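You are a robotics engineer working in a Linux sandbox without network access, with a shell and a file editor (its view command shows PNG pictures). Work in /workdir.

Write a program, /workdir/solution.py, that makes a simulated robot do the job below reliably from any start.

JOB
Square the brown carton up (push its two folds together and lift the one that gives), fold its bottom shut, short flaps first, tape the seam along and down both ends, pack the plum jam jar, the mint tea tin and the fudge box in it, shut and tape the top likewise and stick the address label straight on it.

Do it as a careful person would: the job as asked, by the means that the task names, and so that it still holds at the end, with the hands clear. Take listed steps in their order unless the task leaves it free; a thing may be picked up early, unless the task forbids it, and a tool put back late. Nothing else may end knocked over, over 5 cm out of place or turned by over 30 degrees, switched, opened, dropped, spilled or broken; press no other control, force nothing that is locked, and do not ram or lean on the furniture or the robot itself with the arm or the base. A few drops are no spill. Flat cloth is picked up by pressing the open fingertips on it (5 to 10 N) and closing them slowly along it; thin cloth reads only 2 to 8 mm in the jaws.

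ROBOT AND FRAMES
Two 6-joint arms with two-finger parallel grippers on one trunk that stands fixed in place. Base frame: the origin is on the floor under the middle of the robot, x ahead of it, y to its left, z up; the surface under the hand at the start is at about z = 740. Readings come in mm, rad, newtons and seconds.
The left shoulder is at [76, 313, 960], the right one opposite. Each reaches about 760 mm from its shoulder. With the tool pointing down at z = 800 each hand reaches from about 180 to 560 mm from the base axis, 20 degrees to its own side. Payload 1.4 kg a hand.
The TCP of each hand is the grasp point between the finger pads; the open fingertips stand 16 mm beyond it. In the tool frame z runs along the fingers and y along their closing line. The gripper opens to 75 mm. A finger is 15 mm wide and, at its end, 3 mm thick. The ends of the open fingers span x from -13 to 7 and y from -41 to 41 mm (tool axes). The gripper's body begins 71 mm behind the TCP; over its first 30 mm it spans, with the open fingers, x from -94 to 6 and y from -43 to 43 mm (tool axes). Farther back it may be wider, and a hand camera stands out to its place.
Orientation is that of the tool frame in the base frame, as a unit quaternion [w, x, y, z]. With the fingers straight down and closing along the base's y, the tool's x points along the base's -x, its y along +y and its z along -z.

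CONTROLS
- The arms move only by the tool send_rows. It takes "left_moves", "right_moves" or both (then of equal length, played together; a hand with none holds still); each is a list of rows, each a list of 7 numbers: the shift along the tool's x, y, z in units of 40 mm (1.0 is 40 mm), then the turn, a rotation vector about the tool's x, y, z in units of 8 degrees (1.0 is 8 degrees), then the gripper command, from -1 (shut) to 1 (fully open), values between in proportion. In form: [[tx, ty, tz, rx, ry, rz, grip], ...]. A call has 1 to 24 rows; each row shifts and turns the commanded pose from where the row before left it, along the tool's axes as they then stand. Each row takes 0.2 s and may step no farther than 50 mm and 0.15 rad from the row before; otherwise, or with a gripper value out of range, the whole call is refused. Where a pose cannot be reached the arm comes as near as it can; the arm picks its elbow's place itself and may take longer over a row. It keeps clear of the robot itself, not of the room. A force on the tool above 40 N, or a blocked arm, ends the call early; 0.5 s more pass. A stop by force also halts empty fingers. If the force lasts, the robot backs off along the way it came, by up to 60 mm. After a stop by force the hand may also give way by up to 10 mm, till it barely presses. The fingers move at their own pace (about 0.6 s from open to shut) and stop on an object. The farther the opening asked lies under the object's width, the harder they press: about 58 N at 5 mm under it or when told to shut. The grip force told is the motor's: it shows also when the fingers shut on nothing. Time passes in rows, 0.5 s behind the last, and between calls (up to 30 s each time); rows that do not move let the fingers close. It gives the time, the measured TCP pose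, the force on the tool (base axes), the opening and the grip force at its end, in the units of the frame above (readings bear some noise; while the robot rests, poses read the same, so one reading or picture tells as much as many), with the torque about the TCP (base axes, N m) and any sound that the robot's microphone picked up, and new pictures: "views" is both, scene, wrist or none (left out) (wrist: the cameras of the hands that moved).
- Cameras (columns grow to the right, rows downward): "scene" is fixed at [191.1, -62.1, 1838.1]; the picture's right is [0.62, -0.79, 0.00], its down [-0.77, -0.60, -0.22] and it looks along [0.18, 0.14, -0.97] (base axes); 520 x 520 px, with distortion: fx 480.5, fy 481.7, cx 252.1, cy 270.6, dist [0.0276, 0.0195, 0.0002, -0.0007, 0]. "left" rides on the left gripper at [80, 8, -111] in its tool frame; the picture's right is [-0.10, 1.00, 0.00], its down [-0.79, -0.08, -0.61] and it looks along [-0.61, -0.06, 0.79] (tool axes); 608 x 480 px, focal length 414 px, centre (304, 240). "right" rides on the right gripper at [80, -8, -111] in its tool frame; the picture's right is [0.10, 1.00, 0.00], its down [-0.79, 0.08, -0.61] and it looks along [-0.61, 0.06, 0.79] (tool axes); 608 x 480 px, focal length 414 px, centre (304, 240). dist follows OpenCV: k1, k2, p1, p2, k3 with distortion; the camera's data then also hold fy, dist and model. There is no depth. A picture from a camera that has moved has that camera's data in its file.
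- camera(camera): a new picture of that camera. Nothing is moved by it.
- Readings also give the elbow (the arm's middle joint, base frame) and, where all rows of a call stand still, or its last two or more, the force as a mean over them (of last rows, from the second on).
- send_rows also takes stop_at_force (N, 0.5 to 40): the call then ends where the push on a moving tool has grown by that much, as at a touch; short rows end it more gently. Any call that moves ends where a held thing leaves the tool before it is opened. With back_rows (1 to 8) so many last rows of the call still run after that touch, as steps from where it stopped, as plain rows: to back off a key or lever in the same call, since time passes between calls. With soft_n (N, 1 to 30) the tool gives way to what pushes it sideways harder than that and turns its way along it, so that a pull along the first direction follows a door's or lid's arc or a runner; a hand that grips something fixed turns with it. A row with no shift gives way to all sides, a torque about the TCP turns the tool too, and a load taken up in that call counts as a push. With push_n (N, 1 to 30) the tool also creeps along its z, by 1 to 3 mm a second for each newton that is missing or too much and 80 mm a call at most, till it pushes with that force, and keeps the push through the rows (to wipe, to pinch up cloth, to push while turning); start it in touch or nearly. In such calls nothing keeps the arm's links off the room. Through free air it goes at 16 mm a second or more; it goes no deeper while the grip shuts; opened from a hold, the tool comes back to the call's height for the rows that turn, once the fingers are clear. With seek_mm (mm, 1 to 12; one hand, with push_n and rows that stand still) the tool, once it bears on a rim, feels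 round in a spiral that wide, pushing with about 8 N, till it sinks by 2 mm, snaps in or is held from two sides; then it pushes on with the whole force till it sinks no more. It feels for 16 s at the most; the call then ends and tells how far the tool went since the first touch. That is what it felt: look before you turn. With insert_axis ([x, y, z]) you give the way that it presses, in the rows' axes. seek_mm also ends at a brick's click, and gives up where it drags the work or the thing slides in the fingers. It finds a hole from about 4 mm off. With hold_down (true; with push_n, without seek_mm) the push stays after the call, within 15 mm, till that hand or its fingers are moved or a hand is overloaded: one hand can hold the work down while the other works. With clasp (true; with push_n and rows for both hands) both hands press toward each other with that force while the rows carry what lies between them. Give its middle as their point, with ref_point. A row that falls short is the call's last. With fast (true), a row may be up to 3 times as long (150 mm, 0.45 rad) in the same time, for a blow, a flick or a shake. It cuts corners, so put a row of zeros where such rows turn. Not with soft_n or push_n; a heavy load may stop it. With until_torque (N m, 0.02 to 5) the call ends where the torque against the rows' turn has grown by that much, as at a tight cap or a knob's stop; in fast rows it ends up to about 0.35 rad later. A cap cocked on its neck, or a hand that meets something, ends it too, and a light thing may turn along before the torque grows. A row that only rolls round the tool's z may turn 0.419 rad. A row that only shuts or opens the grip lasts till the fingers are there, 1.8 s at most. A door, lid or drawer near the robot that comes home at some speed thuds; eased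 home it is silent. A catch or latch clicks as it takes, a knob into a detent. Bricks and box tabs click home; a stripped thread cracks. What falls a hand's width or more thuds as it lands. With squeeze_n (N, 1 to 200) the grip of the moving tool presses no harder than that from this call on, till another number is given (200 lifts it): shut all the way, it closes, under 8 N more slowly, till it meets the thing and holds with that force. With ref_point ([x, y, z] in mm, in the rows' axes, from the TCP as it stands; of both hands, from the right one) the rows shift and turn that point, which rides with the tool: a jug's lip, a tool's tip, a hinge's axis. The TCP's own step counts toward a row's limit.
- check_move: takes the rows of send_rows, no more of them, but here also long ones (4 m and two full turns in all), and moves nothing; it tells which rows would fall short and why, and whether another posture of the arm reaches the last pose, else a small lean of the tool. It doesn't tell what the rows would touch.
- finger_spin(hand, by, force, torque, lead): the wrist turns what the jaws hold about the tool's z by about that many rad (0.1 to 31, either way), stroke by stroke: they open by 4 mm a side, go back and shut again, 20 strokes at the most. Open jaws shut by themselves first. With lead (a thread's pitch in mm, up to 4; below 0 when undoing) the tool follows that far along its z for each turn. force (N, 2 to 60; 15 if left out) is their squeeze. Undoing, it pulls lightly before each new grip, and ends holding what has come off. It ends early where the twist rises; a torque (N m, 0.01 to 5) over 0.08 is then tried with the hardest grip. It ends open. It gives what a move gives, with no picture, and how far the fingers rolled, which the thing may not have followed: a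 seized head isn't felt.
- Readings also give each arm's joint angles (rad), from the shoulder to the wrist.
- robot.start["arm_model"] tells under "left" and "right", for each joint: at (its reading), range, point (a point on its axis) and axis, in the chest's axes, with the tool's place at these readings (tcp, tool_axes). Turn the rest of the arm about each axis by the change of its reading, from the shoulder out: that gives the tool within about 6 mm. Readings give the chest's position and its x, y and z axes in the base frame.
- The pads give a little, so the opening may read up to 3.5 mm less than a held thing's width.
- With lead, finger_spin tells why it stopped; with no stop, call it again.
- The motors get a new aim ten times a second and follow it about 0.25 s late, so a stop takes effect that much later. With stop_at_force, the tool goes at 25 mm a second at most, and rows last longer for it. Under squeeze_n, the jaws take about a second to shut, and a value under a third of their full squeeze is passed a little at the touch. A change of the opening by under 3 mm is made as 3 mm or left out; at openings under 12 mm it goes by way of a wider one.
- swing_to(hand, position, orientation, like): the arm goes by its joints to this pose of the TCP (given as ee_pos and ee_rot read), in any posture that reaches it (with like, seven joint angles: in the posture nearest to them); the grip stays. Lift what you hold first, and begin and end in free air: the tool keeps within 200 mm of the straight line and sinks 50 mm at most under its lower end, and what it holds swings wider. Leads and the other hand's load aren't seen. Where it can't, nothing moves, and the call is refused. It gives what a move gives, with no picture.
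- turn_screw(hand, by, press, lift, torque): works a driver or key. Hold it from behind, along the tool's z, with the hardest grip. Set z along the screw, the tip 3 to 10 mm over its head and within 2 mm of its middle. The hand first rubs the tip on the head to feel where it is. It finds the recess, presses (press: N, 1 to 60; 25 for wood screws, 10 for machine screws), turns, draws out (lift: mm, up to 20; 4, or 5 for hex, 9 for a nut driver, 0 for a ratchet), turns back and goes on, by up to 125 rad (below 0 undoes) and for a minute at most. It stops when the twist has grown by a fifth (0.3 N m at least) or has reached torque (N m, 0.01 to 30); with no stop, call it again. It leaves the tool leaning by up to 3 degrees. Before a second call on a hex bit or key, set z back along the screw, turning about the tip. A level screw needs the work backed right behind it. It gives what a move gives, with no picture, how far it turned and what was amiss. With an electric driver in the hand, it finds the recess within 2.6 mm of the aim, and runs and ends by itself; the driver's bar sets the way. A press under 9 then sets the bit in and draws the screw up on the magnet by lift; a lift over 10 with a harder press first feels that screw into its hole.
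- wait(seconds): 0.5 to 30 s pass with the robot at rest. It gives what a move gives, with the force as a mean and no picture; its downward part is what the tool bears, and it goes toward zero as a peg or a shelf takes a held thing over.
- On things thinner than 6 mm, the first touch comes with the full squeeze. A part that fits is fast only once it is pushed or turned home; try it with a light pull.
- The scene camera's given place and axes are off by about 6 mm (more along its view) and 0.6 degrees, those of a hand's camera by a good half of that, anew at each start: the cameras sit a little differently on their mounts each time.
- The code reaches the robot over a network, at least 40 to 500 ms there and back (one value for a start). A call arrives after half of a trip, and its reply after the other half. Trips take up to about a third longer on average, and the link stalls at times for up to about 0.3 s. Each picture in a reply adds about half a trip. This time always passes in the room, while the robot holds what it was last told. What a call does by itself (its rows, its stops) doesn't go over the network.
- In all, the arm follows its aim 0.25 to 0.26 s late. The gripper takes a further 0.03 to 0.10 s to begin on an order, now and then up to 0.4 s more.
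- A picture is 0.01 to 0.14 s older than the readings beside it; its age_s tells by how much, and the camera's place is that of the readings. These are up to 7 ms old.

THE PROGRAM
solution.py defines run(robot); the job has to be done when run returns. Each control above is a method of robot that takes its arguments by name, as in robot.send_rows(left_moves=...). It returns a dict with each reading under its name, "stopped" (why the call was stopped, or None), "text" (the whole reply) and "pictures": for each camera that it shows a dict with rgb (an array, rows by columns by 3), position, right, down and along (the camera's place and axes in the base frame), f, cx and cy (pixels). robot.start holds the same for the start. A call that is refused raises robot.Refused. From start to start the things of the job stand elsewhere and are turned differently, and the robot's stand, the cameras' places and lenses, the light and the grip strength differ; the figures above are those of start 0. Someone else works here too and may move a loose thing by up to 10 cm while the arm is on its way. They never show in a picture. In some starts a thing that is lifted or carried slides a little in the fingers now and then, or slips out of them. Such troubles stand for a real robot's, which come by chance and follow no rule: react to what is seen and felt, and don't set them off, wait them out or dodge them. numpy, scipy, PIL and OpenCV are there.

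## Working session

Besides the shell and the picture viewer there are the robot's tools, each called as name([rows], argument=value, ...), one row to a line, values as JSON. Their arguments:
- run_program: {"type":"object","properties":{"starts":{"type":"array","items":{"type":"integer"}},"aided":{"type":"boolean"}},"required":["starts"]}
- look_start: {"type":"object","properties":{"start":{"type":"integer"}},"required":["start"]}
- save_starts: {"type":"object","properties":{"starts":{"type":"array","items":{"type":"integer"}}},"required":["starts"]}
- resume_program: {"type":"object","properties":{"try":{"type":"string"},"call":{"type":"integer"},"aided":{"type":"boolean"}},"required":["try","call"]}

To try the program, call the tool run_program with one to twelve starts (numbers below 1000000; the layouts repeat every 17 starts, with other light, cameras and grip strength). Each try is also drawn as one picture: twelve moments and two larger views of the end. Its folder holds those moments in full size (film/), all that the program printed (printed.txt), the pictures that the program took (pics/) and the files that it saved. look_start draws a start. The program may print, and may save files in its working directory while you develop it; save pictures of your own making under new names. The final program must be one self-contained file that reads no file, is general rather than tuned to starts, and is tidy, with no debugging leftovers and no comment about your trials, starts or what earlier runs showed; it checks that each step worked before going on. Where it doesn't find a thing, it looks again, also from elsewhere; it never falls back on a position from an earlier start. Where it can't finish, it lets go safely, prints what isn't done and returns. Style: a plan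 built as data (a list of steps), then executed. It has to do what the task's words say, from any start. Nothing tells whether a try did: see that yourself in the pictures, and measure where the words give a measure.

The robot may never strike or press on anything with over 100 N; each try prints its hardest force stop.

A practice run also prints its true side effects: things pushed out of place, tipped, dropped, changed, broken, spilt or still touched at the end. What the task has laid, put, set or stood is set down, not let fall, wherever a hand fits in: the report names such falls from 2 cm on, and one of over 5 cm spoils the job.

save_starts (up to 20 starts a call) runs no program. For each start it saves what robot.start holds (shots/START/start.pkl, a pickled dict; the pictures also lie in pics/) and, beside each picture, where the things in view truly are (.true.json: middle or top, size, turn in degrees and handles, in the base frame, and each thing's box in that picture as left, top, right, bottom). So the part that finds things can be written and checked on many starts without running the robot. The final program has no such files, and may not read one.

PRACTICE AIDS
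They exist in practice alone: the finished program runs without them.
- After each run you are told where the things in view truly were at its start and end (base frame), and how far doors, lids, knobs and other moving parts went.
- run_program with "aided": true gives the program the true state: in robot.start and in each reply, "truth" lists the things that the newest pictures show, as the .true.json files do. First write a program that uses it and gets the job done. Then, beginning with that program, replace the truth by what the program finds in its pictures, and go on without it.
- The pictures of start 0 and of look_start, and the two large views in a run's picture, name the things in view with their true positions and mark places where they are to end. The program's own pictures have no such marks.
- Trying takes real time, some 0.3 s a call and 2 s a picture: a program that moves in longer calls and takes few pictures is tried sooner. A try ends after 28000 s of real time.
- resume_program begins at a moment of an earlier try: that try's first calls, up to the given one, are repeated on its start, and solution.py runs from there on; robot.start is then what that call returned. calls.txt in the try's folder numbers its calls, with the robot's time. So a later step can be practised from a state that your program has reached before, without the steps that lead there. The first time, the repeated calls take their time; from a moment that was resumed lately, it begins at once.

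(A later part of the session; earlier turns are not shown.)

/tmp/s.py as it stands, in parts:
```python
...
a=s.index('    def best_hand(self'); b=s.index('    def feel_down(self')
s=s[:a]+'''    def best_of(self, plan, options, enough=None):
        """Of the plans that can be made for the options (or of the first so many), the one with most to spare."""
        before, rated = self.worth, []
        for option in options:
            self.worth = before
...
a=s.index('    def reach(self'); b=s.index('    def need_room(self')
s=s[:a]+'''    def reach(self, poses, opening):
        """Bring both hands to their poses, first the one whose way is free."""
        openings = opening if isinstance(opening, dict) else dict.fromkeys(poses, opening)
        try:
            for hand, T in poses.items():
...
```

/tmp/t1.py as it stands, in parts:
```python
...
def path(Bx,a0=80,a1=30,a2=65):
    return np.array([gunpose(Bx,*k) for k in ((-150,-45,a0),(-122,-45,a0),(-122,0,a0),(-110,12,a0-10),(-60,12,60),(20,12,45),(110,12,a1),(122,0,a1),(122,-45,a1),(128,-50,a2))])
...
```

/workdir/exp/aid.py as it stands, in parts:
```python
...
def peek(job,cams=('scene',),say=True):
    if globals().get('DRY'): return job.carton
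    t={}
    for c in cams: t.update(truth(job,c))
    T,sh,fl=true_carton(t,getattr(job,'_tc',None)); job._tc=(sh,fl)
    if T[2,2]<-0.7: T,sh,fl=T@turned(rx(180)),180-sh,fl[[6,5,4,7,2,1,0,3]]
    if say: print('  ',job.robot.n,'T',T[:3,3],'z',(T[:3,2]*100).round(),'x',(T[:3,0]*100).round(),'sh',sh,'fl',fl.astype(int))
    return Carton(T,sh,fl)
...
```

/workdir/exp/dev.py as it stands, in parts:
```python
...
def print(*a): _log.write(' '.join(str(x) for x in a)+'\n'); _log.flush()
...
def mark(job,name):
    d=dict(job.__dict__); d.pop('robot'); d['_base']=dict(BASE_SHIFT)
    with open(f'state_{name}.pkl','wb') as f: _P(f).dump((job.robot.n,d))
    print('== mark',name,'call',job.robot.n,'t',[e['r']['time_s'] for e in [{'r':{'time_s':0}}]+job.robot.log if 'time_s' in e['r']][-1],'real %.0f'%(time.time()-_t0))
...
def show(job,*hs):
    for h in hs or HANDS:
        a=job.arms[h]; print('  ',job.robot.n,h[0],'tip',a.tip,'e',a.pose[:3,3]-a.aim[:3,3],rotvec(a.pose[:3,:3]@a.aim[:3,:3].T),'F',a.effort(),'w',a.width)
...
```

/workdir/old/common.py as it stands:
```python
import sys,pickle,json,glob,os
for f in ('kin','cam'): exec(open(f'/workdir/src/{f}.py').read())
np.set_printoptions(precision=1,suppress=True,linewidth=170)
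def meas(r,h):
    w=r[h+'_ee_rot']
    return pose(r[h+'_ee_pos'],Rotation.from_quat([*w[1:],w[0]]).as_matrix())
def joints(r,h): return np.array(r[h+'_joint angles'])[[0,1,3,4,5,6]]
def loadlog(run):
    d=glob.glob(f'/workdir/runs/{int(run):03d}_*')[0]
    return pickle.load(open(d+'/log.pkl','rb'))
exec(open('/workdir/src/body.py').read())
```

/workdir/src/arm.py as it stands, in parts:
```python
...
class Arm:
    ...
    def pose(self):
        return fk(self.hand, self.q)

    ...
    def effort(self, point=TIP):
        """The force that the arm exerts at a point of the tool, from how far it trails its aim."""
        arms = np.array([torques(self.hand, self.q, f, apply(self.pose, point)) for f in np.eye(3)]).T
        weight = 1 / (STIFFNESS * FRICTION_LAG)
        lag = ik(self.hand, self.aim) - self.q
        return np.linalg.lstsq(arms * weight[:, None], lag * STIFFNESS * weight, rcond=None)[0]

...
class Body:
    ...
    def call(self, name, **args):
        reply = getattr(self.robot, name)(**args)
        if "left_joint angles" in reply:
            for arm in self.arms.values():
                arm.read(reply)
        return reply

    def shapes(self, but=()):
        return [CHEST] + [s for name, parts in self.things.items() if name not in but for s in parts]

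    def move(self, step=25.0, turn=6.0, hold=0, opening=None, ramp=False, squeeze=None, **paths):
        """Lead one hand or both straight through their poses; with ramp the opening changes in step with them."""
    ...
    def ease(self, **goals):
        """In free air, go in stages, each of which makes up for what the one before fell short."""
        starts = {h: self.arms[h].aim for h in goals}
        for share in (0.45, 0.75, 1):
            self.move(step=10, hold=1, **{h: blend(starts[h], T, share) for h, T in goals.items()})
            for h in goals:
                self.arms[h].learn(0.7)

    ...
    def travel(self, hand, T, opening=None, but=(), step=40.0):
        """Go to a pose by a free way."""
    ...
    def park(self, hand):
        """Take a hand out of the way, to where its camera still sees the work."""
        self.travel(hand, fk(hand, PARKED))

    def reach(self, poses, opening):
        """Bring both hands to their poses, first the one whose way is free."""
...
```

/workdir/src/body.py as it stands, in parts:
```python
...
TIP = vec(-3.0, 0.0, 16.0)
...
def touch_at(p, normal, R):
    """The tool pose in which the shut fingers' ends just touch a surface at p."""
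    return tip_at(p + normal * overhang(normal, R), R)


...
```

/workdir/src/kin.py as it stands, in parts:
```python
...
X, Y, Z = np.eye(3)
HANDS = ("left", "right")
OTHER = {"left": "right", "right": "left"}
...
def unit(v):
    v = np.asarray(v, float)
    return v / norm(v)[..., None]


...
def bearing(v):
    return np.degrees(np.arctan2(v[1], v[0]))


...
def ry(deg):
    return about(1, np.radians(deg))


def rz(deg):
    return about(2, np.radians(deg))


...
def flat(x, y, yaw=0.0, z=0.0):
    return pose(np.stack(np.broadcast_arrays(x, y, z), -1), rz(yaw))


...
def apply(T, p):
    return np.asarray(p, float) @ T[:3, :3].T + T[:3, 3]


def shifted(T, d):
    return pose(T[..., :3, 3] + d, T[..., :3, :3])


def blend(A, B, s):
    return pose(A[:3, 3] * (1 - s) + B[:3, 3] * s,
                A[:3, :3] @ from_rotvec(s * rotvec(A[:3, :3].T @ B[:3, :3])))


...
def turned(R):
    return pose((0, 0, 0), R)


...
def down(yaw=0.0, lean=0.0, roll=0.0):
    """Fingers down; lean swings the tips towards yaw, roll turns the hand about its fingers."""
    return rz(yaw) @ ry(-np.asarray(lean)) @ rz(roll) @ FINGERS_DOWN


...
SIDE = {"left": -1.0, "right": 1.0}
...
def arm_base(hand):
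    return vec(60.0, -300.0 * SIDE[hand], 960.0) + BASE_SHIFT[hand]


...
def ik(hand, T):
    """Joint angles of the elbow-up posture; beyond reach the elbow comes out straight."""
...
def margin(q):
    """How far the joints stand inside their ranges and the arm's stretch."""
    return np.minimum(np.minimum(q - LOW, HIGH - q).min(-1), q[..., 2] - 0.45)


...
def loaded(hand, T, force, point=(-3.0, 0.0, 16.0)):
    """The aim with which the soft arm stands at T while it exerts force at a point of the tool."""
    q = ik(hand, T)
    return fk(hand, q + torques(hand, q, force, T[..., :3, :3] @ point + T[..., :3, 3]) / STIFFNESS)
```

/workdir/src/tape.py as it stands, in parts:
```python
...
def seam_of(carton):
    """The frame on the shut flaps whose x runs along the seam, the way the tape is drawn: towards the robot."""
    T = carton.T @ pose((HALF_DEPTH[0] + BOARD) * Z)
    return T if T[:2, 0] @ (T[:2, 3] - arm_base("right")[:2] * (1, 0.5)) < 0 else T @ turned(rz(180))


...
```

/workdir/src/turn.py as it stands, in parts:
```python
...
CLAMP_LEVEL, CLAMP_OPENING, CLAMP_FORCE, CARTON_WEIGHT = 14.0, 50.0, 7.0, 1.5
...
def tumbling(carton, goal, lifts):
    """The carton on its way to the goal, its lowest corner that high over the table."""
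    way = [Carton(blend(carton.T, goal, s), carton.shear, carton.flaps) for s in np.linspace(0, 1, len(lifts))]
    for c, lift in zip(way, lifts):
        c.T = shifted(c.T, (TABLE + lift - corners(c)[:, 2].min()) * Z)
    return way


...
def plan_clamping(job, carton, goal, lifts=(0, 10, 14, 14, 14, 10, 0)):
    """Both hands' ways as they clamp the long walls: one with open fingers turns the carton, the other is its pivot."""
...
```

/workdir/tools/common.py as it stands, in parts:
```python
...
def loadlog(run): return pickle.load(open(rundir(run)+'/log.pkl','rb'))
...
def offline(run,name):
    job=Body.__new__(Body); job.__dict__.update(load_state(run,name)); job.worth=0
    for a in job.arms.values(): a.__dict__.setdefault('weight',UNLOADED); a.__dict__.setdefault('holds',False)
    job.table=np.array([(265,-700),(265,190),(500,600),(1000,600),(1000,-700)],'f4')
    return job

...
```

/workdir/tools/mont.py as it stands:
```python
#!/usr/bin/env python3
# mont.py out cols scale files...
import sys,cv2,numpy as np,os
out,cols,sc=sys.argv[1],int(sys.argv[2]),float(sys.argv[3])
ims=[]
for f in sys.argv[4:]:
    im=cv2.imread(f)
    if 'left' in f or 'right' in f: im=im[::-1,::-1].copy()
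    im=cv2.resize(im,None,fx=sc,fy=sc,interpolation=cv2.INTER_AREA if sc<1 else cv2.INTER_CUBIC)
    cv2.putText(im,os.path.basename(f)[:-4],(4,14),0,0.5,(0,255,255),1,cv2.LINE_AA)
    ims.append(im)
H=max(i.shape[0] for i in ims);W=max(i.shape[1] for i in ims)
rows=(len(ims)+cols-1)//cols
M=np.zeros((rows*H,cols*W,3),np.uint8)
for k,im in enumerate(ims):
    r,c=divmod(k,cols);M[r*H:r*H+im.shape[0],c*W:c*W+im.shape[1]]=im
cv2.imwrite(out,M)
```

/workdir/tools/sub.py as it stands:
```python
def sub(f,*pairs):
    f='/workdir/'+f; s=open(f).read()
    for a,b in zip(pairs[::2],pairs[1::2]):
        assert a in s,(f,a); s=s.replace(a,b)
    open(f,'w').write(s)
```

```bash
cd /workdir && tail -22 $(tools/last)/trace.txt; python3 - <<'E'
import sys; sys.path.insert(0,'/workdir/tools')
from common import *
for e in loadlog(60):
    if e['n'] in (309,310,312,314): r=e['r']; print(e['n'],r['left_contact_force'],r['right_contact_force'],r['text'].split('\n')[0][:200])
E
ls $(tools/last)/pics; cd $(tools/last)/pics; python3 /workdir/tools/mont.py /workdir/pics/m.png 3 1 $(ls *scene.png | head -3)
```

```text
293 travel:639 t567 r [ 450.1 -388.9 1029.1] F[ 0.5 0. -1.1] w22
294 travel:639 t571 r [ 394.5 -501.6 818.6] F[ 0.3 -0.2 -0. ] w22
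295 put_gun_down:1270 t573 r [ 396.7 -505. 793.7] F[ 0.4 0.2 -1.1] w22
296 put_gun_down:1270 t574 r [ 396.5 -503.9 777.5] F[ 0.6 0.1 -1.2] w22
297 put_gun_down:1270 t575 r [ 396.8 -504.3 761.7] F[ 0.4 0. -0.7] w22
298 leave_handle:1245 t576 r [ 397.6 -503.9 749.8] F[ 0.1 -0. -0.3] w22
299 release:590 t577 r [ 395.8 -504. 746.9] F[-0.3 0.1 0.5] w22
300 release:591 t579 r [ 398. -506.2 748.1] F[-0.5 0.4 0.4] w55
301 release:592 t580 r [ 388.7 -506.7 803.2] F[-1. -0.9 3.2] w55
302 swing:608 t581 r [ 388.1 -507.6 803.2] F[-0.7 -0.7 2.6] w55
304 travel:639 t587 r [ 455.4 -252.6 892.9] F[-0.8 -1.3 1.2] w50
305 travel:639 t591 r [390.8 -85. 844.4] F[ 0. -1.6 0.9] w50
306 travel:639 t595 l [471. 139.7 852.2] F[0. 0.4 0.3] w0
307 clamp_and_carry:1360 t596 l [465.4 128.2 843.7] F[-0. 0.2 0.1] w0 r [398.3 -71.8 847.1] F[ 0.8 -0.7 0.7] w50
308 clamp_and_carry:1360 t597 l [463. 119.7 851.8] F[ 0.8 -0.4 0.1] w0 r [405.4 -63.2 849.5] F[-0.3 -0.8 -0.1] w50
309 clamp_and_carry:1360 t598 l [461.1 112. 851.1] F[-0.8 0.5 -0.2] w0 r [407.3 -57.2 850.3] F[-0.4 -0.3 -0.2] w50
310 clamp_and_carry:1364 t600 l [453.1 103.7 852.4] F[-0.7 -6. 0. ] w0 r [407.6 -50.5 851.1] F[2.1 5.4 0.2] w50
312 clamp_and_carry:1366 t604 l [481.3 88.3 917.1] F[-1.7 -6. 0. ] w0 r [435.9 -64.7 908. ] F[ 2.4 5.7 -0.3] w50
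314 clamp_and_carry:1368 t607 l [498.1 73.8 853. ] F[-1.5 -5.6 -0.1] w0 r [454.7 -80. 845.6] F[ 3.1 5.9 -0.3] w50
316 clamp_and_carry:1370 t610 l [515.7 112.5 857.3] F[ 0. -0.4 -0.2] w0 r [ 441.2 -119.6 841.9] F[0.8 0.6 0.2] w50
309 [3.1, 1.6, -1.8] [0.1, -0.6, 2.0] time_s: 598.1
310 [2.4, 5.9, 1.4] [-3.0, -5.0, -0.9] time_s: 600.1
312 [-3.7, 3.3, 0.1] [3.0, -4.9, 0.1] time_s: 603.6
314 [-2.3, 5.5, 0.3] [-1.2, -4.9, 2.5] time_s: 607.2
341_left.json
341_left.png
353_right.json
353_right.png
361_scene.json
361_scene.png
363_scene.json
363_scene.png
365_scene.json
365_scene.png
367_scene.json
367_scene.png
368_left.json
368_left.png
369_right.json
369_right.png
```

View /workdir/pics/m.png

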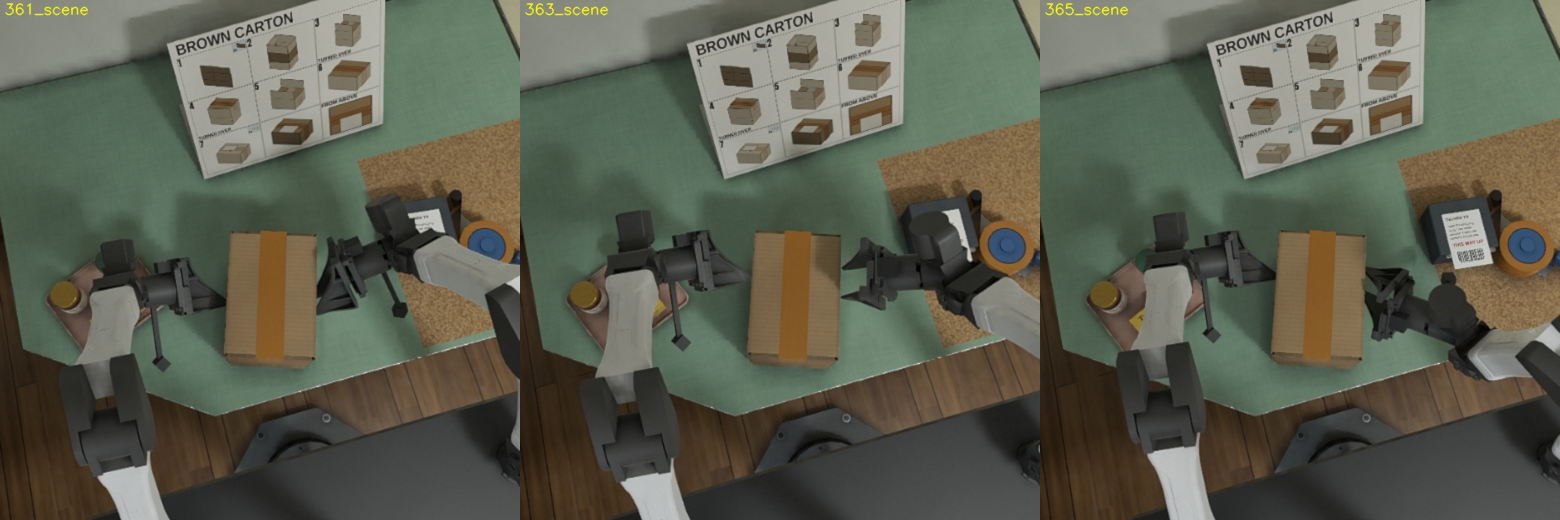

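```bash
cd /workdir && cat > exp/u2.py <<'E'
RESUME=('60','gundown')
def main(job):
    c=job.carton
    M=tumbling(c,flat(470,5,-20,0)@turned(ry(-90)),(0,0))[-1].T
    driver,paths=plan_clamping(job,c,M)
    job.reach({h: P[0] for h, P in paths.items()}, {driver: CLAMP_OPENING, OTHER[driver]: 0})
    job.ease(**{h: blend(P[1], P[0], 0.15) for h, P in paths.items()}); mark(job,'near')
    P={h:paths[h][1] for h in HANDS}
    n={h: unit(apply(P[OTHER[h]], TIP) - apply(P[h], TIP)) for h in HANDS}
    print({h:P[h][:3,2] for h in HANDS},n)
    for F in (7,14):
        job.move(step=6,hold=1,**{h:loaded(h,P[h],F*n[h]) for h in HANDS}); show(job)
        job.move(step=10,hold=1,**{h:loaded(h,shifted(P[h],22*Z),F*n[h]+0.75*Z) for h in HANDS}); peek(job); show(job)
        job.call('wait',seconds=2); peek(job)
        job.move(step=10,hold=1,**{h:loaded(h,P[h],F*n[h]) for h in HANDS})
E
tools/b exp/u2.py
```

```text
resume 060_start10 call 303
```

resume_program(try="060_start10", call=303, aided=true)

```text
start 10: the program ran to its end; ended at 614 s after 18 calls; force stops 0; side effects: pk carton is still touched; pk carton back is still touched; picture: runs/061_start10/film.png
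truly, at the start (base frame, mm): brown carton middle [449.0, 54.0, 742.0], turned -93.0 degrees; plum jam jar middle [568.0, 406.0, 778.0], turned -66.0 degrees; brown carton inside top [404.0, 57.0, 818.0], turned -93.0 degrees; mint tea tin middle [611.0, 310.0, 779.0], turned -66.0 degrees; fudge box middle [513.0, 320.0, 764.0], turned -64.0 degrees; address label middle [485.0, -311.0, 815.0], turned -96.0 degrees; brown carton back bottom flap middle [352.0, -91.0, 751.0], turned to 0.0 degrees (shut 90.0, open 0.0); brown carton back wall middle [441.0, -95.0, 751.0], turned to 178.0 degrees (shut 90.0, open 0.0); brown carton front bottom flap middle [360.0, 59.0, 742.0], turned to 0.0 degrees (shut 90.0, open 0.0); brown carton left bottom flap middle [366.0, 94.0, 748.0], turned to 0.0 degrees (shut 90.0, open 0.0); brown carton left wall middle [451.0, 89.0, 748.0], turned to 2.0 degrees (shut 90.0, open 0.0); brown carton back top flap middle [530.0, -100.0, 751.0], turned to 0.0 degrees (shut 90.0, open 0.0); brown carton front top flap middle [538.0, 50.0, 742.0], turned to 0.0 degrees (shut 90.0, open 0.0); brown carton left top flap middle [536.0, 85.0, 748.0], turned to 0.0 degrees (shut 90.0, open 0.0); label feeder middle [511.0, -314.0, 777.0], turned -96.0 degrees
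truly, at the end (base frame, mm): brown carton middle [426.0, -47.0, 875.0], turned -14.0 degrees; plum jam jar middle [568.0, 406.0, 778.0], turned -66.0 degrees; brown carton inside top [445.0, 30.0, 915.0], turned -14.0 degrees; mint tea tin middle [611.0, 310.0, 779.0], turned -66.0 degrees; address label middle [485.0, -311.0, 815.0], turned -96.0 degrees; brown carton back wall middle [463.0, 102.0, 866.0], turned to 90.2 degrees (shut 90.0, open 0.0); brown carton front top flap middle [424.0, -52.0, 786.0], turned to 0.7 degrees (shut 90.0, open 0.0); brown carton back bottom flap middle [454.0, 67.0, 919.0], turned to 90.3 degrees (shut 90.0, open 0.0); brown carton front bottom flap middle [435.0, -7.0, 923.0], turned to 90.3 degrees (shut 90.0, open 0.0); brown carton left bottom flap middle [373.0, 48.0, 917.0], turned to 90.0 degrees (shut 90.0, open 0.0); brown carton right bottom flap middle [516.0, 12.0, 917.0], turned to 90.0 degrees (shut 90.0, open 0.0); brown carton left wall middle [336.0, 54.0, 871.0], turned to 89.8 degrees (shut 90.0, open 0.0); brown carton right wall middle [553.0, 0.0, 871.0], turned to 89.8 degrees (shut 90.0, open 0.0); brown carton left top flap middle [335.0, 49.0, 786.0], turned to 1.3 degrees (shut 90.0, open 0.0); brown carton right top flap middle [552.0, -4.0, 786.0], turned to -0.0 degrees (shut 90.0, open 0.0); gift tray middle [554.0, 339.0, 746.0], turned -66.0 degrees
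truly, parts that move: brown carton back bottom flap turns from 90 (shut) to 0 (open) degrees: 0 at the start, 0 to 90.3 on the way, 90.3 at the end; brown carton back wall turns from 90 (shut) to 0 (open) degrees: 178 at the start, 90.2 to 178 on the way, 90.2 at the end; brown carton front bottom flap turns from 90 (shut) to 0 (open) degrees: 0 at the start, 0 to 90.3 on the way, 90.3 at the end; brown carton left bottom flap turns from 90 (shut) to 0 (open) degrees: 0 at the start, 0 to 90 on the way, 90 at the end; brown carton left wall turns from 90 (shut) to 0 (open) degrees: 2 at the start, 2 to 89.8 on the way, 89.8 at the end; brown carton back top flap turns from 90 (shut) to 0 (open) degrees: 0 at the start, 0 to 0 on the way, 0 at the end; brown carton front top flap turns from 90 (shut) to 0 (open) degrees: 0 at the start, 0 to 0.7 on the way, 0.7 at the end; brown carton left top flap turns from 90 (shut) to 0 (open) degrees: 0 at the start, 0 to 1.3 on the way, 1.3 at the end
```

```bash
cd /workdir && cat $(tools/last)/out.txt
```

```text
== mark near call 309 t 598.3 real 43
{'left': array([ 0. , -0.9, -0.3]), 'right': array([-0.1,  0.9, -0.4])} {'left': array([-0.3, -0.9, -0. ]), 'right': array([0.3, 0.9, 0. ])}
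   310 l tip [463.7 101.5 858.1] e [12.1 15.2 -1.8] [ 1.4 -2.5  1.9] F [-1.4 -5.8 -0.6] w 0.0
   310 r tip [416.  -47.9 854.7] e [-4.3 -9.9 -8.1] [-1.6  3.  -1.3] F [1.9 5.7 0. ] w 49.8
   312 T [439.2  26.7 865.8] z [  0.  -0. 100.] x [ 95. -31.  -0.] sh 89.8 fl [90 90 90 90  0  0  1  1]
   312 l tip [464.6 101.2 880.4] e [12.5 15.6 -5.8] [ 2.1 -2.   2.2] F [-1.9 -5.5 -0.2] w 0.0
   312 r tip [415.  -47.6 877.4] e [ -4.8 -10.4 -10.6] [-1.9  3.5 -1.3] F [2.4 6.1 0.6] w 49.8
   314 T [439.2  26.7 865.8] z [  0.  -0. 100.] x [ 95. -31.  -0.] sh 89.8 fl [90 90 90 90  0  0  1  1]
   316 l tip [460.7 100.  857. ] e [ 24.6  31.5 -10.1] [ 4.2 -4.7  4.5] F [ -4.1 -11.5  -0.3] w 0.0
   316 r tip [416.9 -47.2 855.2] e [ -9.6 -21.2 -18.4] [-3.5  6.5 -2.8] F [ 3.9 11.8  0.2] w 49.8
   318 T [441.   26.6 867. ] z [  1.   1. 100.] x [ 96. -28.  -0.] sh 89.8 fl [90 90 90 90  0  0  1  1]
   318 l tip [463.5  99.8 883.2] e [ 26.6  32.  -10.4] [ 4.9 -4.9  4.6] F [ -3.5 -11.9   0.3] w 0.0
   318 r tip [418.2 -46.8 878.8] e [ -7.1 -21.3 -19.5] [-3.6  5.9 -3.2] F [ 3.1 11.3  0.4] w 49.8
   320 T [441.   26.5 867. ] z [  1.   2. 100.] x [ 96. -28.  -0.] sh 89.8 fl [90 90 90 90  0  0  1  1]
```

View /workdir/runs/060_start10/film.png

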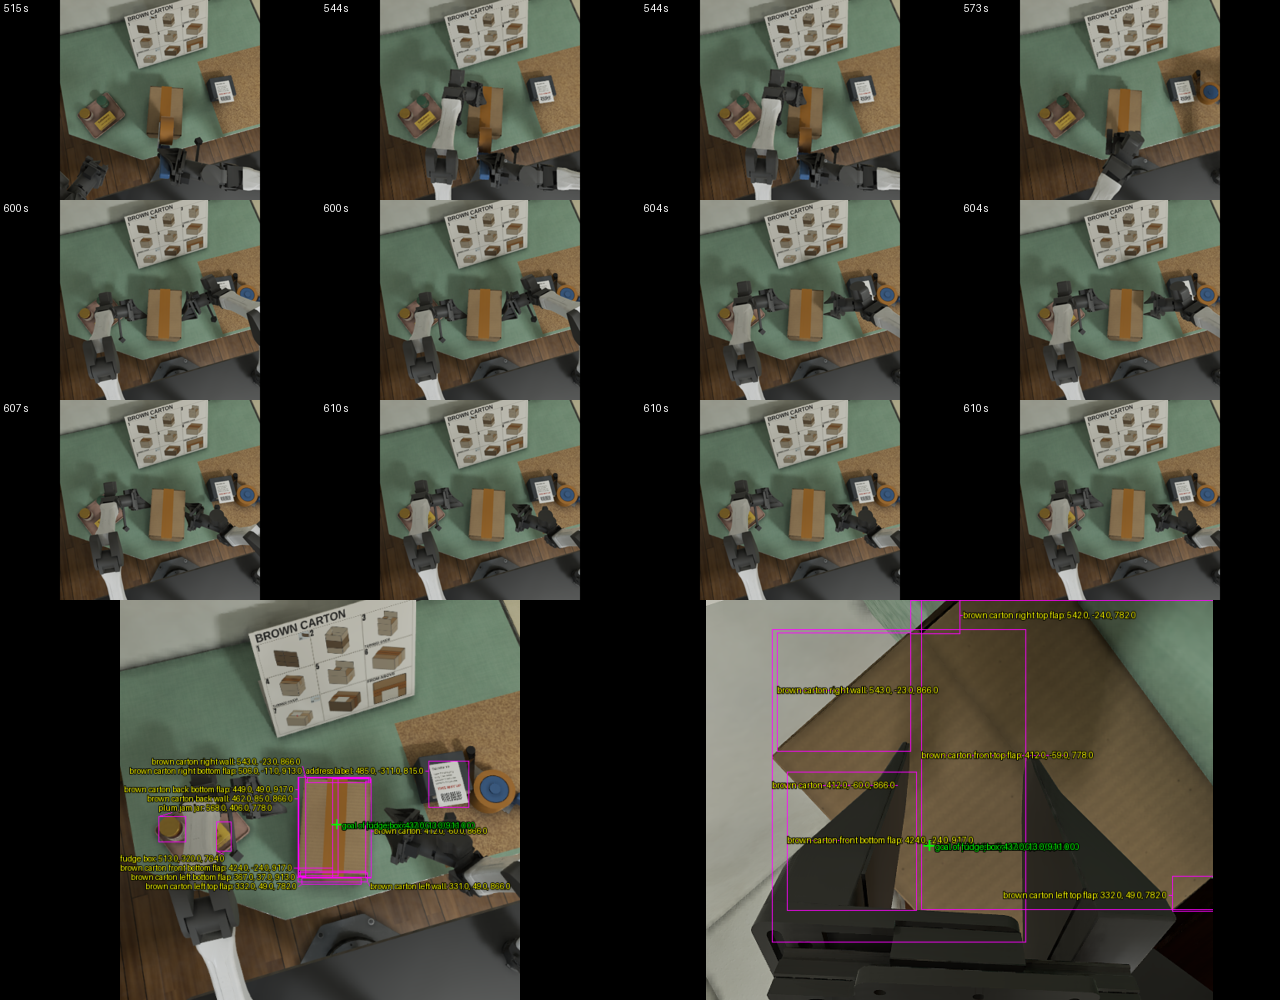

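```bash
cd /workdir && cat > exp/u3.py <<'E'
RESUME=('60','gundown')
def main(job):
    c=job.carton; a=job.arms['right']
    S=seam_of(c); p=apply(c.T,(-20,-45,54)); sgn=1
    yaw=bearing(p-arm_base('right'))
    tests=[('vert shut',down(yaw,0),0),('toe 30',down(yaw,30),0),('heel 25',down(yaw,25,100)@rz(0),0),('side 30',down(yaw,30,90),0),('toe 30 open',down(yaw,30),25)]
    for name,R,op in tests:
        c0=peek(job,say=False); p=apply(c0.T,(-20,-50,54))
        T=touch_at(p,Z,R); print('#',name,margin(ik('right',T)))
        if margin(ik('right',T))<0.05: continue
        job.travel('right',shifted(T,25*Z),op)
        job.move(step=8,hold=1,right=[T,loaded('right',T,-8*Z)]); t0=a.tip
        d=sgn*c.T[:3,0]; sgn=-sgn
        job.move(step=5,hold=1,right=loaded('right',shifted(T,30*d),-8*Z))
        c1=peek(job,say=False); print(name,'tip',(a.tip-t0)@d,'box',(apply(c1.T,(-20,-50,54))-p)@d,'F',a.effort()@d,a.effort()[2])
        job.move(step=12,right=[pose(a.pose[:3,3],R),shifted(pose(a.pose[:3,3],R),25*Z)])
        job.things['carton']=c1.shapes()
E
tools/b exp/u3.py
```

```text
resume 060_start10 call 303
# vert shut -0.05318310257830383
# toe 30 0.9251496895302014
# heel 25 0.40910783195283007
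# side 30 0.5829206382647503
# toe 30 open 0.9251496895302014
```

resume_program(try="060_start10", call=303, aided=true)

```text
start 10: the program ran to its end; ended at 602 s after 11 calls; force stops 0; side effects: none; picture: runs/062_start10/film.png
truly, at the start (base frame, mm): brown carton middle [449.0, 54.0, 742.0], turned -93.0 degrees; plum jam jar middle [568.0, 406.0, 778.0], turned -66.0 degrees; brown carton inside top [404.0, 57.0, 818.0], turned -93.0 degrees; mint tea tin middle [611.0, 310.0, 779.0], turned -66.0 degrees; fudge box middle [513.0, 320.0, 764.0], turned -64.0 degrees; address label middle [485.0, -311.0, 815.0], turned -96.0 degrees; brown carton back bottom flap middle [352.0, -91.0, 751.0], turned to 0.0 degrees (shut 90.0, open 0.0); brown carton back wall middle [441.0, -95.0, 751.0], turned to 178.0 degrees (shut 90.0, open 0.0); brown carton front bottom flap middle [360.0, 59.0, 742.0], turned to 0.0 degrees (shut 90.0, open 0.0); brown carton left bottom flap middle [366.0, 94.0, 748.0], turned to 0.0 degrees (shut 90.0, open 0.0); brown carton left wall middle [451.0, 89.0, 748.0], turned to 2.0 degrees (shut 90.0, open 0.0); brown carton back top flap middle [530.0, -100.0, 751.0], turned to 0.0 degrees (shut 90.0, open 0.0); brown carton front top flap middle [538.0, 50.0, 742.0], turned to 0.0 degrees (shut 90.0, open 0.0); brown carton left top flap middle [536.0, 85.0, 748.0], turned to 0.0 degrees (shut 90.0, open 0.0); label feeder middle [511.0, -314.0, 777.0], turned -96.0 degrees
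truly, at the end (base frame, mm): brown carton middle [416.0, -43.0, 866.0], turned -19.0 degrees; plum jam jar middle [568.0, 406.0, 778.0], turned -66.0 degrees; brown carton inside top [441.0, 30.0, 911.0], turned -19.0 degrees; mint tea tin middle [611.0, 310.0, 779.0], turned -66.0 degrees; fudge box middle [513.0, 320.0, 764.0], turned -64.0 degrees; address label middle [485.0, -311.0, 815.0], turned -96.0 degrees; brown carton front bottom flap middle [429.0, -7.0, 917.0], turned to 90.3 degrees (shut 90.0, open 0.0); brown carton left bottom flap middle [372.0, 54.0, 913.0], turned to 90.0 degrees (shut 90.0, open 0.0); brown carton back bottom flap middle [454.0, 66.0, 917.0], turned to 90.3 degrees (shut 90.0, open 0.0); brown carton right bottom flap middle [511.0, 6.0, 913.0], turned to 90.0 degrees (shut 90.0, open 0.0); brown carton left wall middle [336.0, 66.0, 866.0], turned to 89.8 degrees (shut 90.0, open 0.0); brown carton back wall middle [467.0, 102.0, 866.0], turned to 90.2 degrees (shut 90.0, open 0.0); brown carton front top flap middle [416.0, -43.0, 778.0], turned to -0.1 degrees (shut 90.0, open 0.0); label feeder middle [511.0, -314.0, 777.0], turned -96.0 degrees; gift tray middle [554.0, 339.0, 746.0], turned -66.0 degrees
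truly, parts that move: brown carton back bottom flap turns from 90 (shut) to 0 (open) degrees: 0 at the start, 0 to 90.3 on the way, 90.3 at the end; brown carton back wall turns from 90 (shut) to 0 (open) degrees: 178 at the start, 90.2 to 178 on the way, 90.2 at the end; brown carton front bottom flap turns from 90 (shut) to 0 (open) degrees: 0 at the start, 0 to 90.3 on the way, 90.3 at the end; brown carton left bottom flap turns from 90 (shut) to 0 (open) degrees: 0 at the start, 0 to 90 on the way, 90 at the end; brown carton left wall turns from 90 (shut) to 0 (open) degrees: 2 at the start, 2 to 89.8 on the way, 89.8 at the end; brown carton back top flap turns from 90 (shut) to 0 (open) degrees: 0 at the start, 0 to 0 on the way, 0 at the end; brown carton front top flap turns from 90 (shut) to 0 (open) degrees: 0 at the start, -0.1 to 0 on the way, -0.1 at the end; brown carton left top flap turns from 90 (shut) to 0 (open) degrees: 0 at the start, 0 to 0 on the way, 0 at the end
```

```bash
cd /workdir && cat $(tools/last)/out.txt
```

```text
# vert shut -0.050647624501483746
# toe 30 0.9263893884050471
toe 30 tip 3.5336203643353747 box 0.4448586579778906 F 4.4090330583473465 -10.976977219687086
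# heel 25 0.4091152824840725
  NOTE 313 right hand out of reach, approached as far as the arm can: row 21 (row 21: the arm would meet the other arm; short by 7.0 mm and 0.035 rad)
  NOTE 314 right hand out of reach, approached as far as the arm can: row 1 (row 1: the arm would meet the other arm; short by 17.0 mm and 0.035 rad)
Traceback (most recent call last):
  File "solution.py", line 1714, in run
    try: main(job)
         ~~~~^^^^^
  File "solution.py", line 1797, in main
    job.move(step=8,hold=1,right=[T,loaded('right',T,-8*Z)]); t0=a.tip
    ~~~~~~~~^^^^^^^^^^^^^^^^^^^^^^^^^^^^^^^^^^^^^^^^^^^^^^^^
  File "solution.py", line 570, in move
    raise Failed(reply["stopped"] or "the arm fell short of its way")
<run_path>.Failed: the arm fell short of its way
```

```bash
cd /workdir && grep -l "slide" runs/0*/trace.txt 2>/dev/null; for r in 020 021 022 023 024 025 026 027 028 029; do f=$(ls -d runs/${r}_*|head -1); echo "== $f"; grep -A12 "^def main" $f/solution.py | tail -12 | cut -c1-170 | head -4; head -5 $f/out.txt | cut -c1-170; done
```

```text
== runs/020_start10
    press_and_slide(job,(430,80,0))
    c=job.carton=peek(job); print(c.base()); job.things['carton']=c.shapes()
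    mark(job,'slid')
    F=flat(*c.base()); n=F[:3,1]; P={}
   69 l tip [437.5 155.2 749.5] e [ 25.4 -21.9  17.2] [-4.  -5.4  0.4] F [-1.6  2.7 -6. ] w 0.0
   69 r tip [ 432.5 -151.3  754.7] e [ 15.4 -11.4  20.5] [-2.6 -2.6  0.2] F [-0.9  2.8 -9. ] w 0.0
   71 T [435.1  -1.5 746.4] z [-100.    1.   -0.] x [  -1. -100.   -0.] sh 2.0 fl [0 0 0 0 0 0 0 0]
[436.2  73.4  -0.8]
== mark slid call 71 t 103.2 real 83
== runs/021_start10
    c=job.carton
    F=flat(*c.base()); n=F[:3,1]; P={}; A=job.arms
    for h,y,s in (('left',110,1),('right',-260,-1)):
        away=-s*ATTITUDES[:,:,2]@n; R=ATTITUDES[:,None]
# left [ 38.3 -66.3 -64.3] [-80.3  10.5 -58.7] 3.6475802328130755 [ -1.1  39.7 123.3 -12.9  47.9  -9.3] [438.  193.5 746.8]
# right [ 66.3  38.3 -64.3] [-73.2  15.5 -66.3] 3.9435580060697384 [  6.3  32.5 148.8 -48.9  72.1  14.2] [ 432.2 -197.5  747.1]
   74 l tip [435.5 194.3 746.3] e [ 6.5 -3.2 10.2] [-1.7 -1.7 -0.6] F [ 0.8 -0.8 -3.7] w 0.0
   74 r tip [ 428.  -197.5  747.3] e [10.   3.8 12.7] [ 1.8 -3.1  0.4] F [ 3.4  2.  -7.6] w 0.0
   75 l tip [435.6 195.7 745.7] e [24.2 -9.5 26.2] [-4.2 -5.8 -1.2] F [ 0.1 -0.4 -8.1] w 0.0
== runs/022_start10
    c=job.carton; F=flat(*c.base()); n=F[:3,1]; A=job.arms
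    R=A['right'].pose; B=apply(R,TIP); a=B+370*n; a[2]=B[2]
    def path(g): return a-370*cos(g)*n+370*sin(g)*Z, cos(g)*n-sin(g)*Z
    p,d=path(24); Q=tip_at(p,ATTITUDES[:,None]); gv=give('right',Q[:,0],d)
# [ 22.4  83.7 -50. ] [-96.7  12.5 -22.4] 1.6529138710606528 [  0.2  21.4 116.1  18.1  33.3  13.4]
   80 l tip [434.5 191.9 746.9] e [29.7  4.6 20.9] [-1.5 -6.5  0.7] F [-0.1 -4.4 -8.6] w 0.0
   80 r tip [ 422.3 -137.3  896.8] e [ 2.6 -3.8 -2.8] [-0.7 -0.  -0.6] F [ 0.   1.7 -0.1] w 0.0
      sh 2.0 gap 9.0 tilt 25 T [434.   24.9 823.6]
== mark up call 81 t 122.9 real 25
== runs/023_start10
    c=job.carton; F=flat(*c.base()); n,t=F[:3,1],F[:3,0]; A=job.arms
    RL=axes_zx(-n*sin(38)-Z*cos(38),-t); RR=axes_zx(n*sin(45)-Z*cos(45),-t)
    L=tip_at(apply(F,(0,110+5,742)),RL); R=tip_at(apply(F,(0,-260-10,742)),RR)
    job.travel('left',shifted(L,40*Z),0); job.travel('right',shifted(R,40*Z),0)
   77 l tip [438.9 188.8 749.7] e [ 0.9  0.3 -0.3] [ 0.3 -0.2  0.1] F [-0.1  0.1  0.4] w 0.0
   77 r tip [ 439.  -189.6  787.2] e [ 6.6  6.4 36.6] [ 3.3  0.4 -1.5] F [ 2.   2.3 -7.6] w 0.0
   78 l tip [438.7 189.8 741.9] e [ 4.1 -5.  13.4] [-2.2 -0.4  0.5] F [-0.1 -0.3 -3.9] w 0.0
   78 r tip [ 436.9 -189.   783.1] e [ 7.3 13.4 53.9] [ 6.1  1.  -2. ] F [  2.8   2.5 -11.7] w 0.0
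== mark down call 81 t 118.7 real 22
== runs/024_start10
    c=job.carton; F=flat(*c.base()); n,t=F[:3,1],F[:3,0]; A=job.arms
    def toe(p,d,beta,lam):
        R=axes_zx(d*sin(beta)[:,None]-Z*cos(beta)[:,None],-t)@ry(-lam)
        return pose(p-R@vec(5,0,15.5),R)
# [ 25.  -57.2 -78.1] 20.4812639597651 3.4883022246643196
# [ 71.2  34.3 -61.2] 10.312435566941986 3.6810931490530554
   74 l tip [411.5 190.2 750.7] e [ 0.7  0.5 -0.6] [ 0.  -0.2 -0.2] F [ 0.  -0.2 -0.1] w 0.0
   74 r tip [ 402.6 -198.1  753.4] e [-0.6  0.6 -1.1] [0.1 0.5 0. ] F [-0.5 -0.6  1.2] w 0.0
   75 l tip [410.  190.8 743.1] e [ 8.  -5.  11.5] [-2.3 -1.6 -0.3] F [ 0.4 -0.6 -4.5] w 0.0
== runs/025_start10
    c=job.carton; F=flat(*c.base()); n,t=F[:3,1],F[:3,0]; A=job.arms; P={}
    for h,p,d,betas,b0 in (('left',(-126.5-9,-20,742),t,(22,27,32),27),('right',(-70,-270,742),n,(36,45,54),54)):
        beta,lam,side=grid(betas,(0,10,20,30,40,50),(1,-1))
        P[h],=job.best(h,toe(apply(F,p),d,beta,lam,side)[:,None],0,abs(beta-b0)/20+abs(lam-15)/100,want=12,but=('arm','carton'),touching=('table',))
# [ 36.6 -17.9 -91.3] [  8.   98.4 -16.1] 24.31568376976645 7.354528276280646 0.7939251827928229
# [ 51.   69.3 -50.9] [-86.   41.7 -29.4] 10.575703980247567 2.2687917081890623 0.4098227948942763
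   76 l tip [299.8  47.2 749.9] e [-0.2 -0.3 -0.9] [ 0.2  0.1 -0.1] F [ 0.  -0.   0.1] w 0.0
   76 r tip [ 368.3 -199.2  751.4] e [-1.1 -0.7 -0.7] [-0.1  0.  -0.1] F [ 0.2  0.7 -0.4] w 0.0
   77 l tip [298.5  48.  744. ] e [ 6.4 -5.4  8.5] [-0.6 -1.9 -0.3] F [ 1.2 -0.4 -5.2] w 0.0
== runs/026_start10
def main(job):
    job.worth=0; job.table=np.array([(265,-700),(265,190),(500,600),(1000,600),(1000,-700)],'f4')
    job.things['carton']=job.carton.shapes()
    x,y,yaw=grid(range(370,540,15),range(-40,160,15),range(-20,21,10)); places=np.c_[x,y,yaw]
# goal [430.  50. -10.]
   71 T [423.6 -23.5 746.3] z [-99.  13.   0.] x [-13. -99.  -0.] sh 2.0 fl [0 0 0 0 0 0 0 0]
[433.3  50.9  -7.4]
== mark slid call 71 t 102.8 real 15
Traceback (most recent call last):
== runs/027_start10
def main(job):
    rng=np.random.default_rng(0)
    for p,att in (((320,120,830),(-10,25,80)),((480,200,860),(-30,40,0)),((430,150,980),(-60,70,-40))):
        P={h:tip_at(vec(*p)*(1,s,1),down(att[0]*s,att[1],att[2]*s)) for h,s in (('left',1),('right',-1))}
== runs/028_start10
def main(job):
    goal=job.carton.base()
    step(loosen,job); see(job,dry=lying(goal,10)); mark(job,'loose')
    push_folds(job); see(job); job.call('wait',seconds=10); see(job); mark(job,'square')
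   93 T [428.  -21.5 764.4] z [-99.  14.  -0.] x [-14. -99.  -0.] sh 15.9 fl [0 0 0 1 0 0 0 0]
== mark loose call 93 t 147.0 real 65
   105 l tip [448.5 168.3 741.3] e [ 6.  -5.2 28.2] [-4.1  0.5  2.2] F [-0.4 -2.3 -9.8] w 0.0
   105 r tip [418.6 -26.3 862.4] e [ -0.  -25.8   2.5] [-4.7  0.6 -1. ] F [ 0.4  5.3 -4.3] w 0.0
   106 T [441.   73.8 818. ] z [-99.  16.   0.] x [-16. -99.  -1.] sh 104.7 fl [0 0 0 1 0 0 0 1]
== runs/029_start10
def main(job):
    goal=job.carton.base()
    step(loosen,job); see(job,dry=lying(goal,10)); mark(job,'loose')
    push_folds(job); see(job,dry=lying(goal,55)); mark(job,'pushed')
   89 T [428.9 -20.7 765.2] z [-99.  12.   0.] x [-12. -99.   0.] sh 16.2 fl [0 0 0 1 0 0 0 0]
== mark loose call 89 t 142.6 real 40
   101 l tip [443.9 168.1 741.7] e [ 5.3 -3.8 27.2] [-3.8  0.5  1.5] F [ 0.1 -2.8 -9.4] w 0.0
   101 r tip [420.5 -23.9 875.3] e [ -1.9 -15.5  -1.6] [-2.7  1.  -0.8] F [ 0.5  3.2 -2.1] w 0.0
   102 T [439.6  73.5 818. ] z [-99.  15.  -0.] x [-15. -99.  -1.] sh 104.7 fl [0 0 0 1 0 0 0 1]
```

```bash
cd /workdir && python3 - <<'E'
import sys; sys.path.insert(0,'tools')
from sub import sub
sub('exp/u3.py',"    S=seam_of(c);","    job.park('left'); S=seam_of(c);","[('vert shut',down(yaw,0),0),('toe 30',down(yaw,30),0),('heel 25',down(yaw,25,100)@rz(0),0),('side 30',down(yaw,30,90),0),('toe 30 open',down(yaw,30),25)]",
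"[('toe 30',down(yaw,30),0),('heel 25',down(yaw,15,60)@ry(20),0),('side 30',down(yaw,30,90),0),('toe 30 open',down(yaw,30),25)]","-8*Z","-4*Z","30*d","50*d","print('#',name,","print('#',name,Z@R*100,")
E
tools/b exp/u3.py
python3 - <<'E'
import sys; sys.path.insert(0,'/workdir/tools')
from common import *
job=offline(60,'gundown'); c=job.carton
M=tumbling(c,flat(470,5,-20,0)@turned(ry(-90)),(0,0))[-1].T
d,P=plan_clamping(job,c,M)
for h in HANDS: print(h,[( -SIDE[h]*c.T[:3,1]@P[h][k,:3,:3]*100).round() for k in (1,4,7)])
E
```

```text
resume 060_start10 call 303
# toe 30 [-50.    0.  -86.6] 0.9251496895302014
# heel 25 [ 20.9 -22.4 -95.2] 0.19874441320557512
# side 30 [ -0.  -50.  -86.6] 0.5829206382647503
# toe 30 open [-50.    0.  -86.6] 0.9251496895302014
left [array([-20.,  42., -89.]), array([-20.,  42., -89.]), array([-20.,  42., -89.])]
right [array([ 50.,   0., -87.]), array([ 50.,  -1., -86.]), array([ 51.,  -1., -86.])]
```

resume_program(try="060_start10", call=303, aided=true)

```text
start 10: the program ran to its end; ended at 631 s after 26 calls; force stops 0; side effects: none; picture: runs/063_start10/film.png
truly, at the start (base frame, mm): brown carton middle [449.0, 54.0, 742.0], turned -93.0 degrees; plum jam jar middle [568.0, 406.0, 778.0], turned -66.0 degrees; brown carton inside top [404.0, 57.0, 818.0], turned -93.0 degrees; mint tea tin middle [611.0, 310.0, 779.0], turned -66.0 degrees; fudge box middle [513.0, 320.0, 764.0], turned -64.0 degrees; address label middle [485.0, -311.0, 815.0], turned -96.0 degrees; brown carton back bottom flap middle [352.0, -91.0, 751.0], turned to 0.0 degrees (shut 90.0, open 0.0); brown carton back wall middle [441.0, -95.0, 751.0], turned to 178.0 degrees (shut 90.0, open 0.0); brown carton front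 bottom flap middle [360.0, 59.0, 742.0], turned to 0.0 degrees (shut 90.0, open 0.0); brown carton left bottom flap middle [366.0, 94.0, 748.0], turned to 0.0 degrees (shut 90.0, open 0.0); brown carton left wall middle [451.0, 89.0, 748.0], turned to 2.0 degrees (shut 90.0, open 0.0); brown carton back top flap middle [530.0, -100.0, 751.0], turned to 0.0 degrees (shut 90.0, open 0.0); brown carton front top flap middle [538.0, 50.0, 742.0], turned to 0.0 degrees (shut 90.0, open 0.0); brown carton left top flap middle [536.0, 85.0, 748.0], turned to 0.0 degrees (shut 90.0, open 0.0); label feeder middle [511.0, -314.0, 777.0], turned -96.0 degrees
truly, at the end (base frame, mm): brown carton middle [421.0, -37.0, 866.0], turned -23.0 degrees; plum jam jar middle [568.0, 406.0, 778.0], turned -66.0 degrees; brown carton inside top [452.0, 33.0, 911.0], turned -23.0 degrees; mint tea tin middle [611.0, 310.0, 779.0], turned -66.0 degrees; fudge box middle [513.0, 320.0, 764.0], turned -64.0 degrees; address label middle [485.0, -311.0, 815.0], turned -96.0 degrees; brown carton front bottom flap middle [436.0, -2.0, 917.0], turned to 90.3 degrees (shut 90.0, open 0.0); brown carton left bottom flap middle [384.0, 62.0, 913.0], turned to 90.0 degrees (shut 90.0, open 0.0); brown carton back bottom flap middle [467.0, 68.0, 917.0], turned to 90.3 degrees (shut 90.0, open 0.0); brown carton right bottom flap middle [519.0, 4.0, 913.0], turned to 90.0 degrees (shut 90.0, open 0.0); brown carton left wall middle [349.0, 78.0, 866.0], turned to 89.8 degrees (shut 90.0, open 0.0); brown carton back wall middle [483.0, 103.0, 866.0], turned to 90.2 degrees (shut 90.0, open 0.0); brown carton right wall middle [554.0, -11.0, 866.0], turned to 89.8 degrees (shut 90.0, open 0.0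); brown carton left top flap middle [350.0, 77.0, 782.0], turned to 1.3 degrees (shut 90.0, open 0.0); label feeder middle [511.0, -314.0, 777.0], turned -96.0 degrees; gift tray middle [554.0, 339.0, 746.0], turned -66.0 degrees
truly, parts that move: brown carton back bottom flap turns from 90 (shut) to 0 (open) degrees: 0 at the start, 0 to 90.3 on the way, 90.3 at the end; brown carton back wall turns from 90 (shut) to 0 (open) degrees: 178 at the start, 90.2 to 178 on the way, 90.2 at the end; brown carton front bottom flap turns from 90 (shut) to 0 (open) degrees: 0 at the start, 0 to 90.3 on the way, 90.3 at the end; brown carton left bottom flap turns from 90 (shut) to 0 (open) degrees: 0 at the start, 0 to 90 on the way, 90 at the end; brown carton left wall turns from 90 (shut) to 0 (open) degrees: 2 at the start, 2 to 89.8 on the way, 89.8 at the end; brown carton back top flap turns from 90 (shut) to 0 (open) degrees: 0 at the start, 0 to 0 on the way, 0 at the end; brown carton front top flap turns from 90 (shut) to 0 (open) degrees: 0 at the start, 0 to 0 on the way, 0 at the end; brown carton left top flap turns from 90 (shut) to 0 (open) degrees: 0 at the start, 0 to 1.3 on the way, 1.3 at the end
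```

```bash
cd /workdir && cat $(tools/last)/out.txt
```

```text
# toe 30 [-50.    0.  -86.6] 0.9258342529074503
toe 30 tip 40.82630713114285 box 36.779407760629006 F 2.211019494465431 -5.290938710977278
# heel 25 [ 20.9 -22.4 -95.2] 0.15494827588613425
heel 25 tip 37.42577153196148 box 36.18593296762554 F 1.5372675891585568 -4.2552214838745135
# side 30 [ -0.  -50.  -86.6] 0.5872391617397394
side 30 tip 43.600430190153254 box 41.9441648833931 F 1.9096686369699978 -5.599604871133344
# toe 30 open [-50.    0.  -86.6] 0.8769408498836249
toe 30 open tip 39.852074965004896 box 36.218935272913306 F 1.4176667126220457 -4.161791858452043
```

```bash
cd /workdir && cat > exp/u2.py <<'E'
RESUME=('60','quarter')
def main(job):
    c=job.carton
    M=tumbling(c,flat(470,5,-20,0)@turned(ry(-90)),(0,0))[-1].T
    driver,paths=plan_clamping(job,c,M)
    job.reach({h: P[0] for h, P in paths.items()}, {driver: CLAMP_OPENING, OTHER[driver]: 0})
    job.ease(**{h: blend(P[1], P[0], 0.15) for h, P in paths.items()}); mark(job,'near')
    P={h:paths[h][1] for h in HANDS}
    n={h: unit(apply(P[OTHER[h]], TIP) - apply(P[h], TIP)) for h in HANDS}
    F=7
    def go(d,w=0): job.move(step=10,hold=1,**{h:loaded(h,shifted(P[h],d),F*n[h]+w*Z) for h in HANDS}); peek(job); show(job)
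    go(0*Z); go(30*c.T[:3,0]); go(0*Z); go(22*Z,0.75); go(0*Z)
E
tools/b exp/u2.py
```

```text
resume 060_start10 call 319
```

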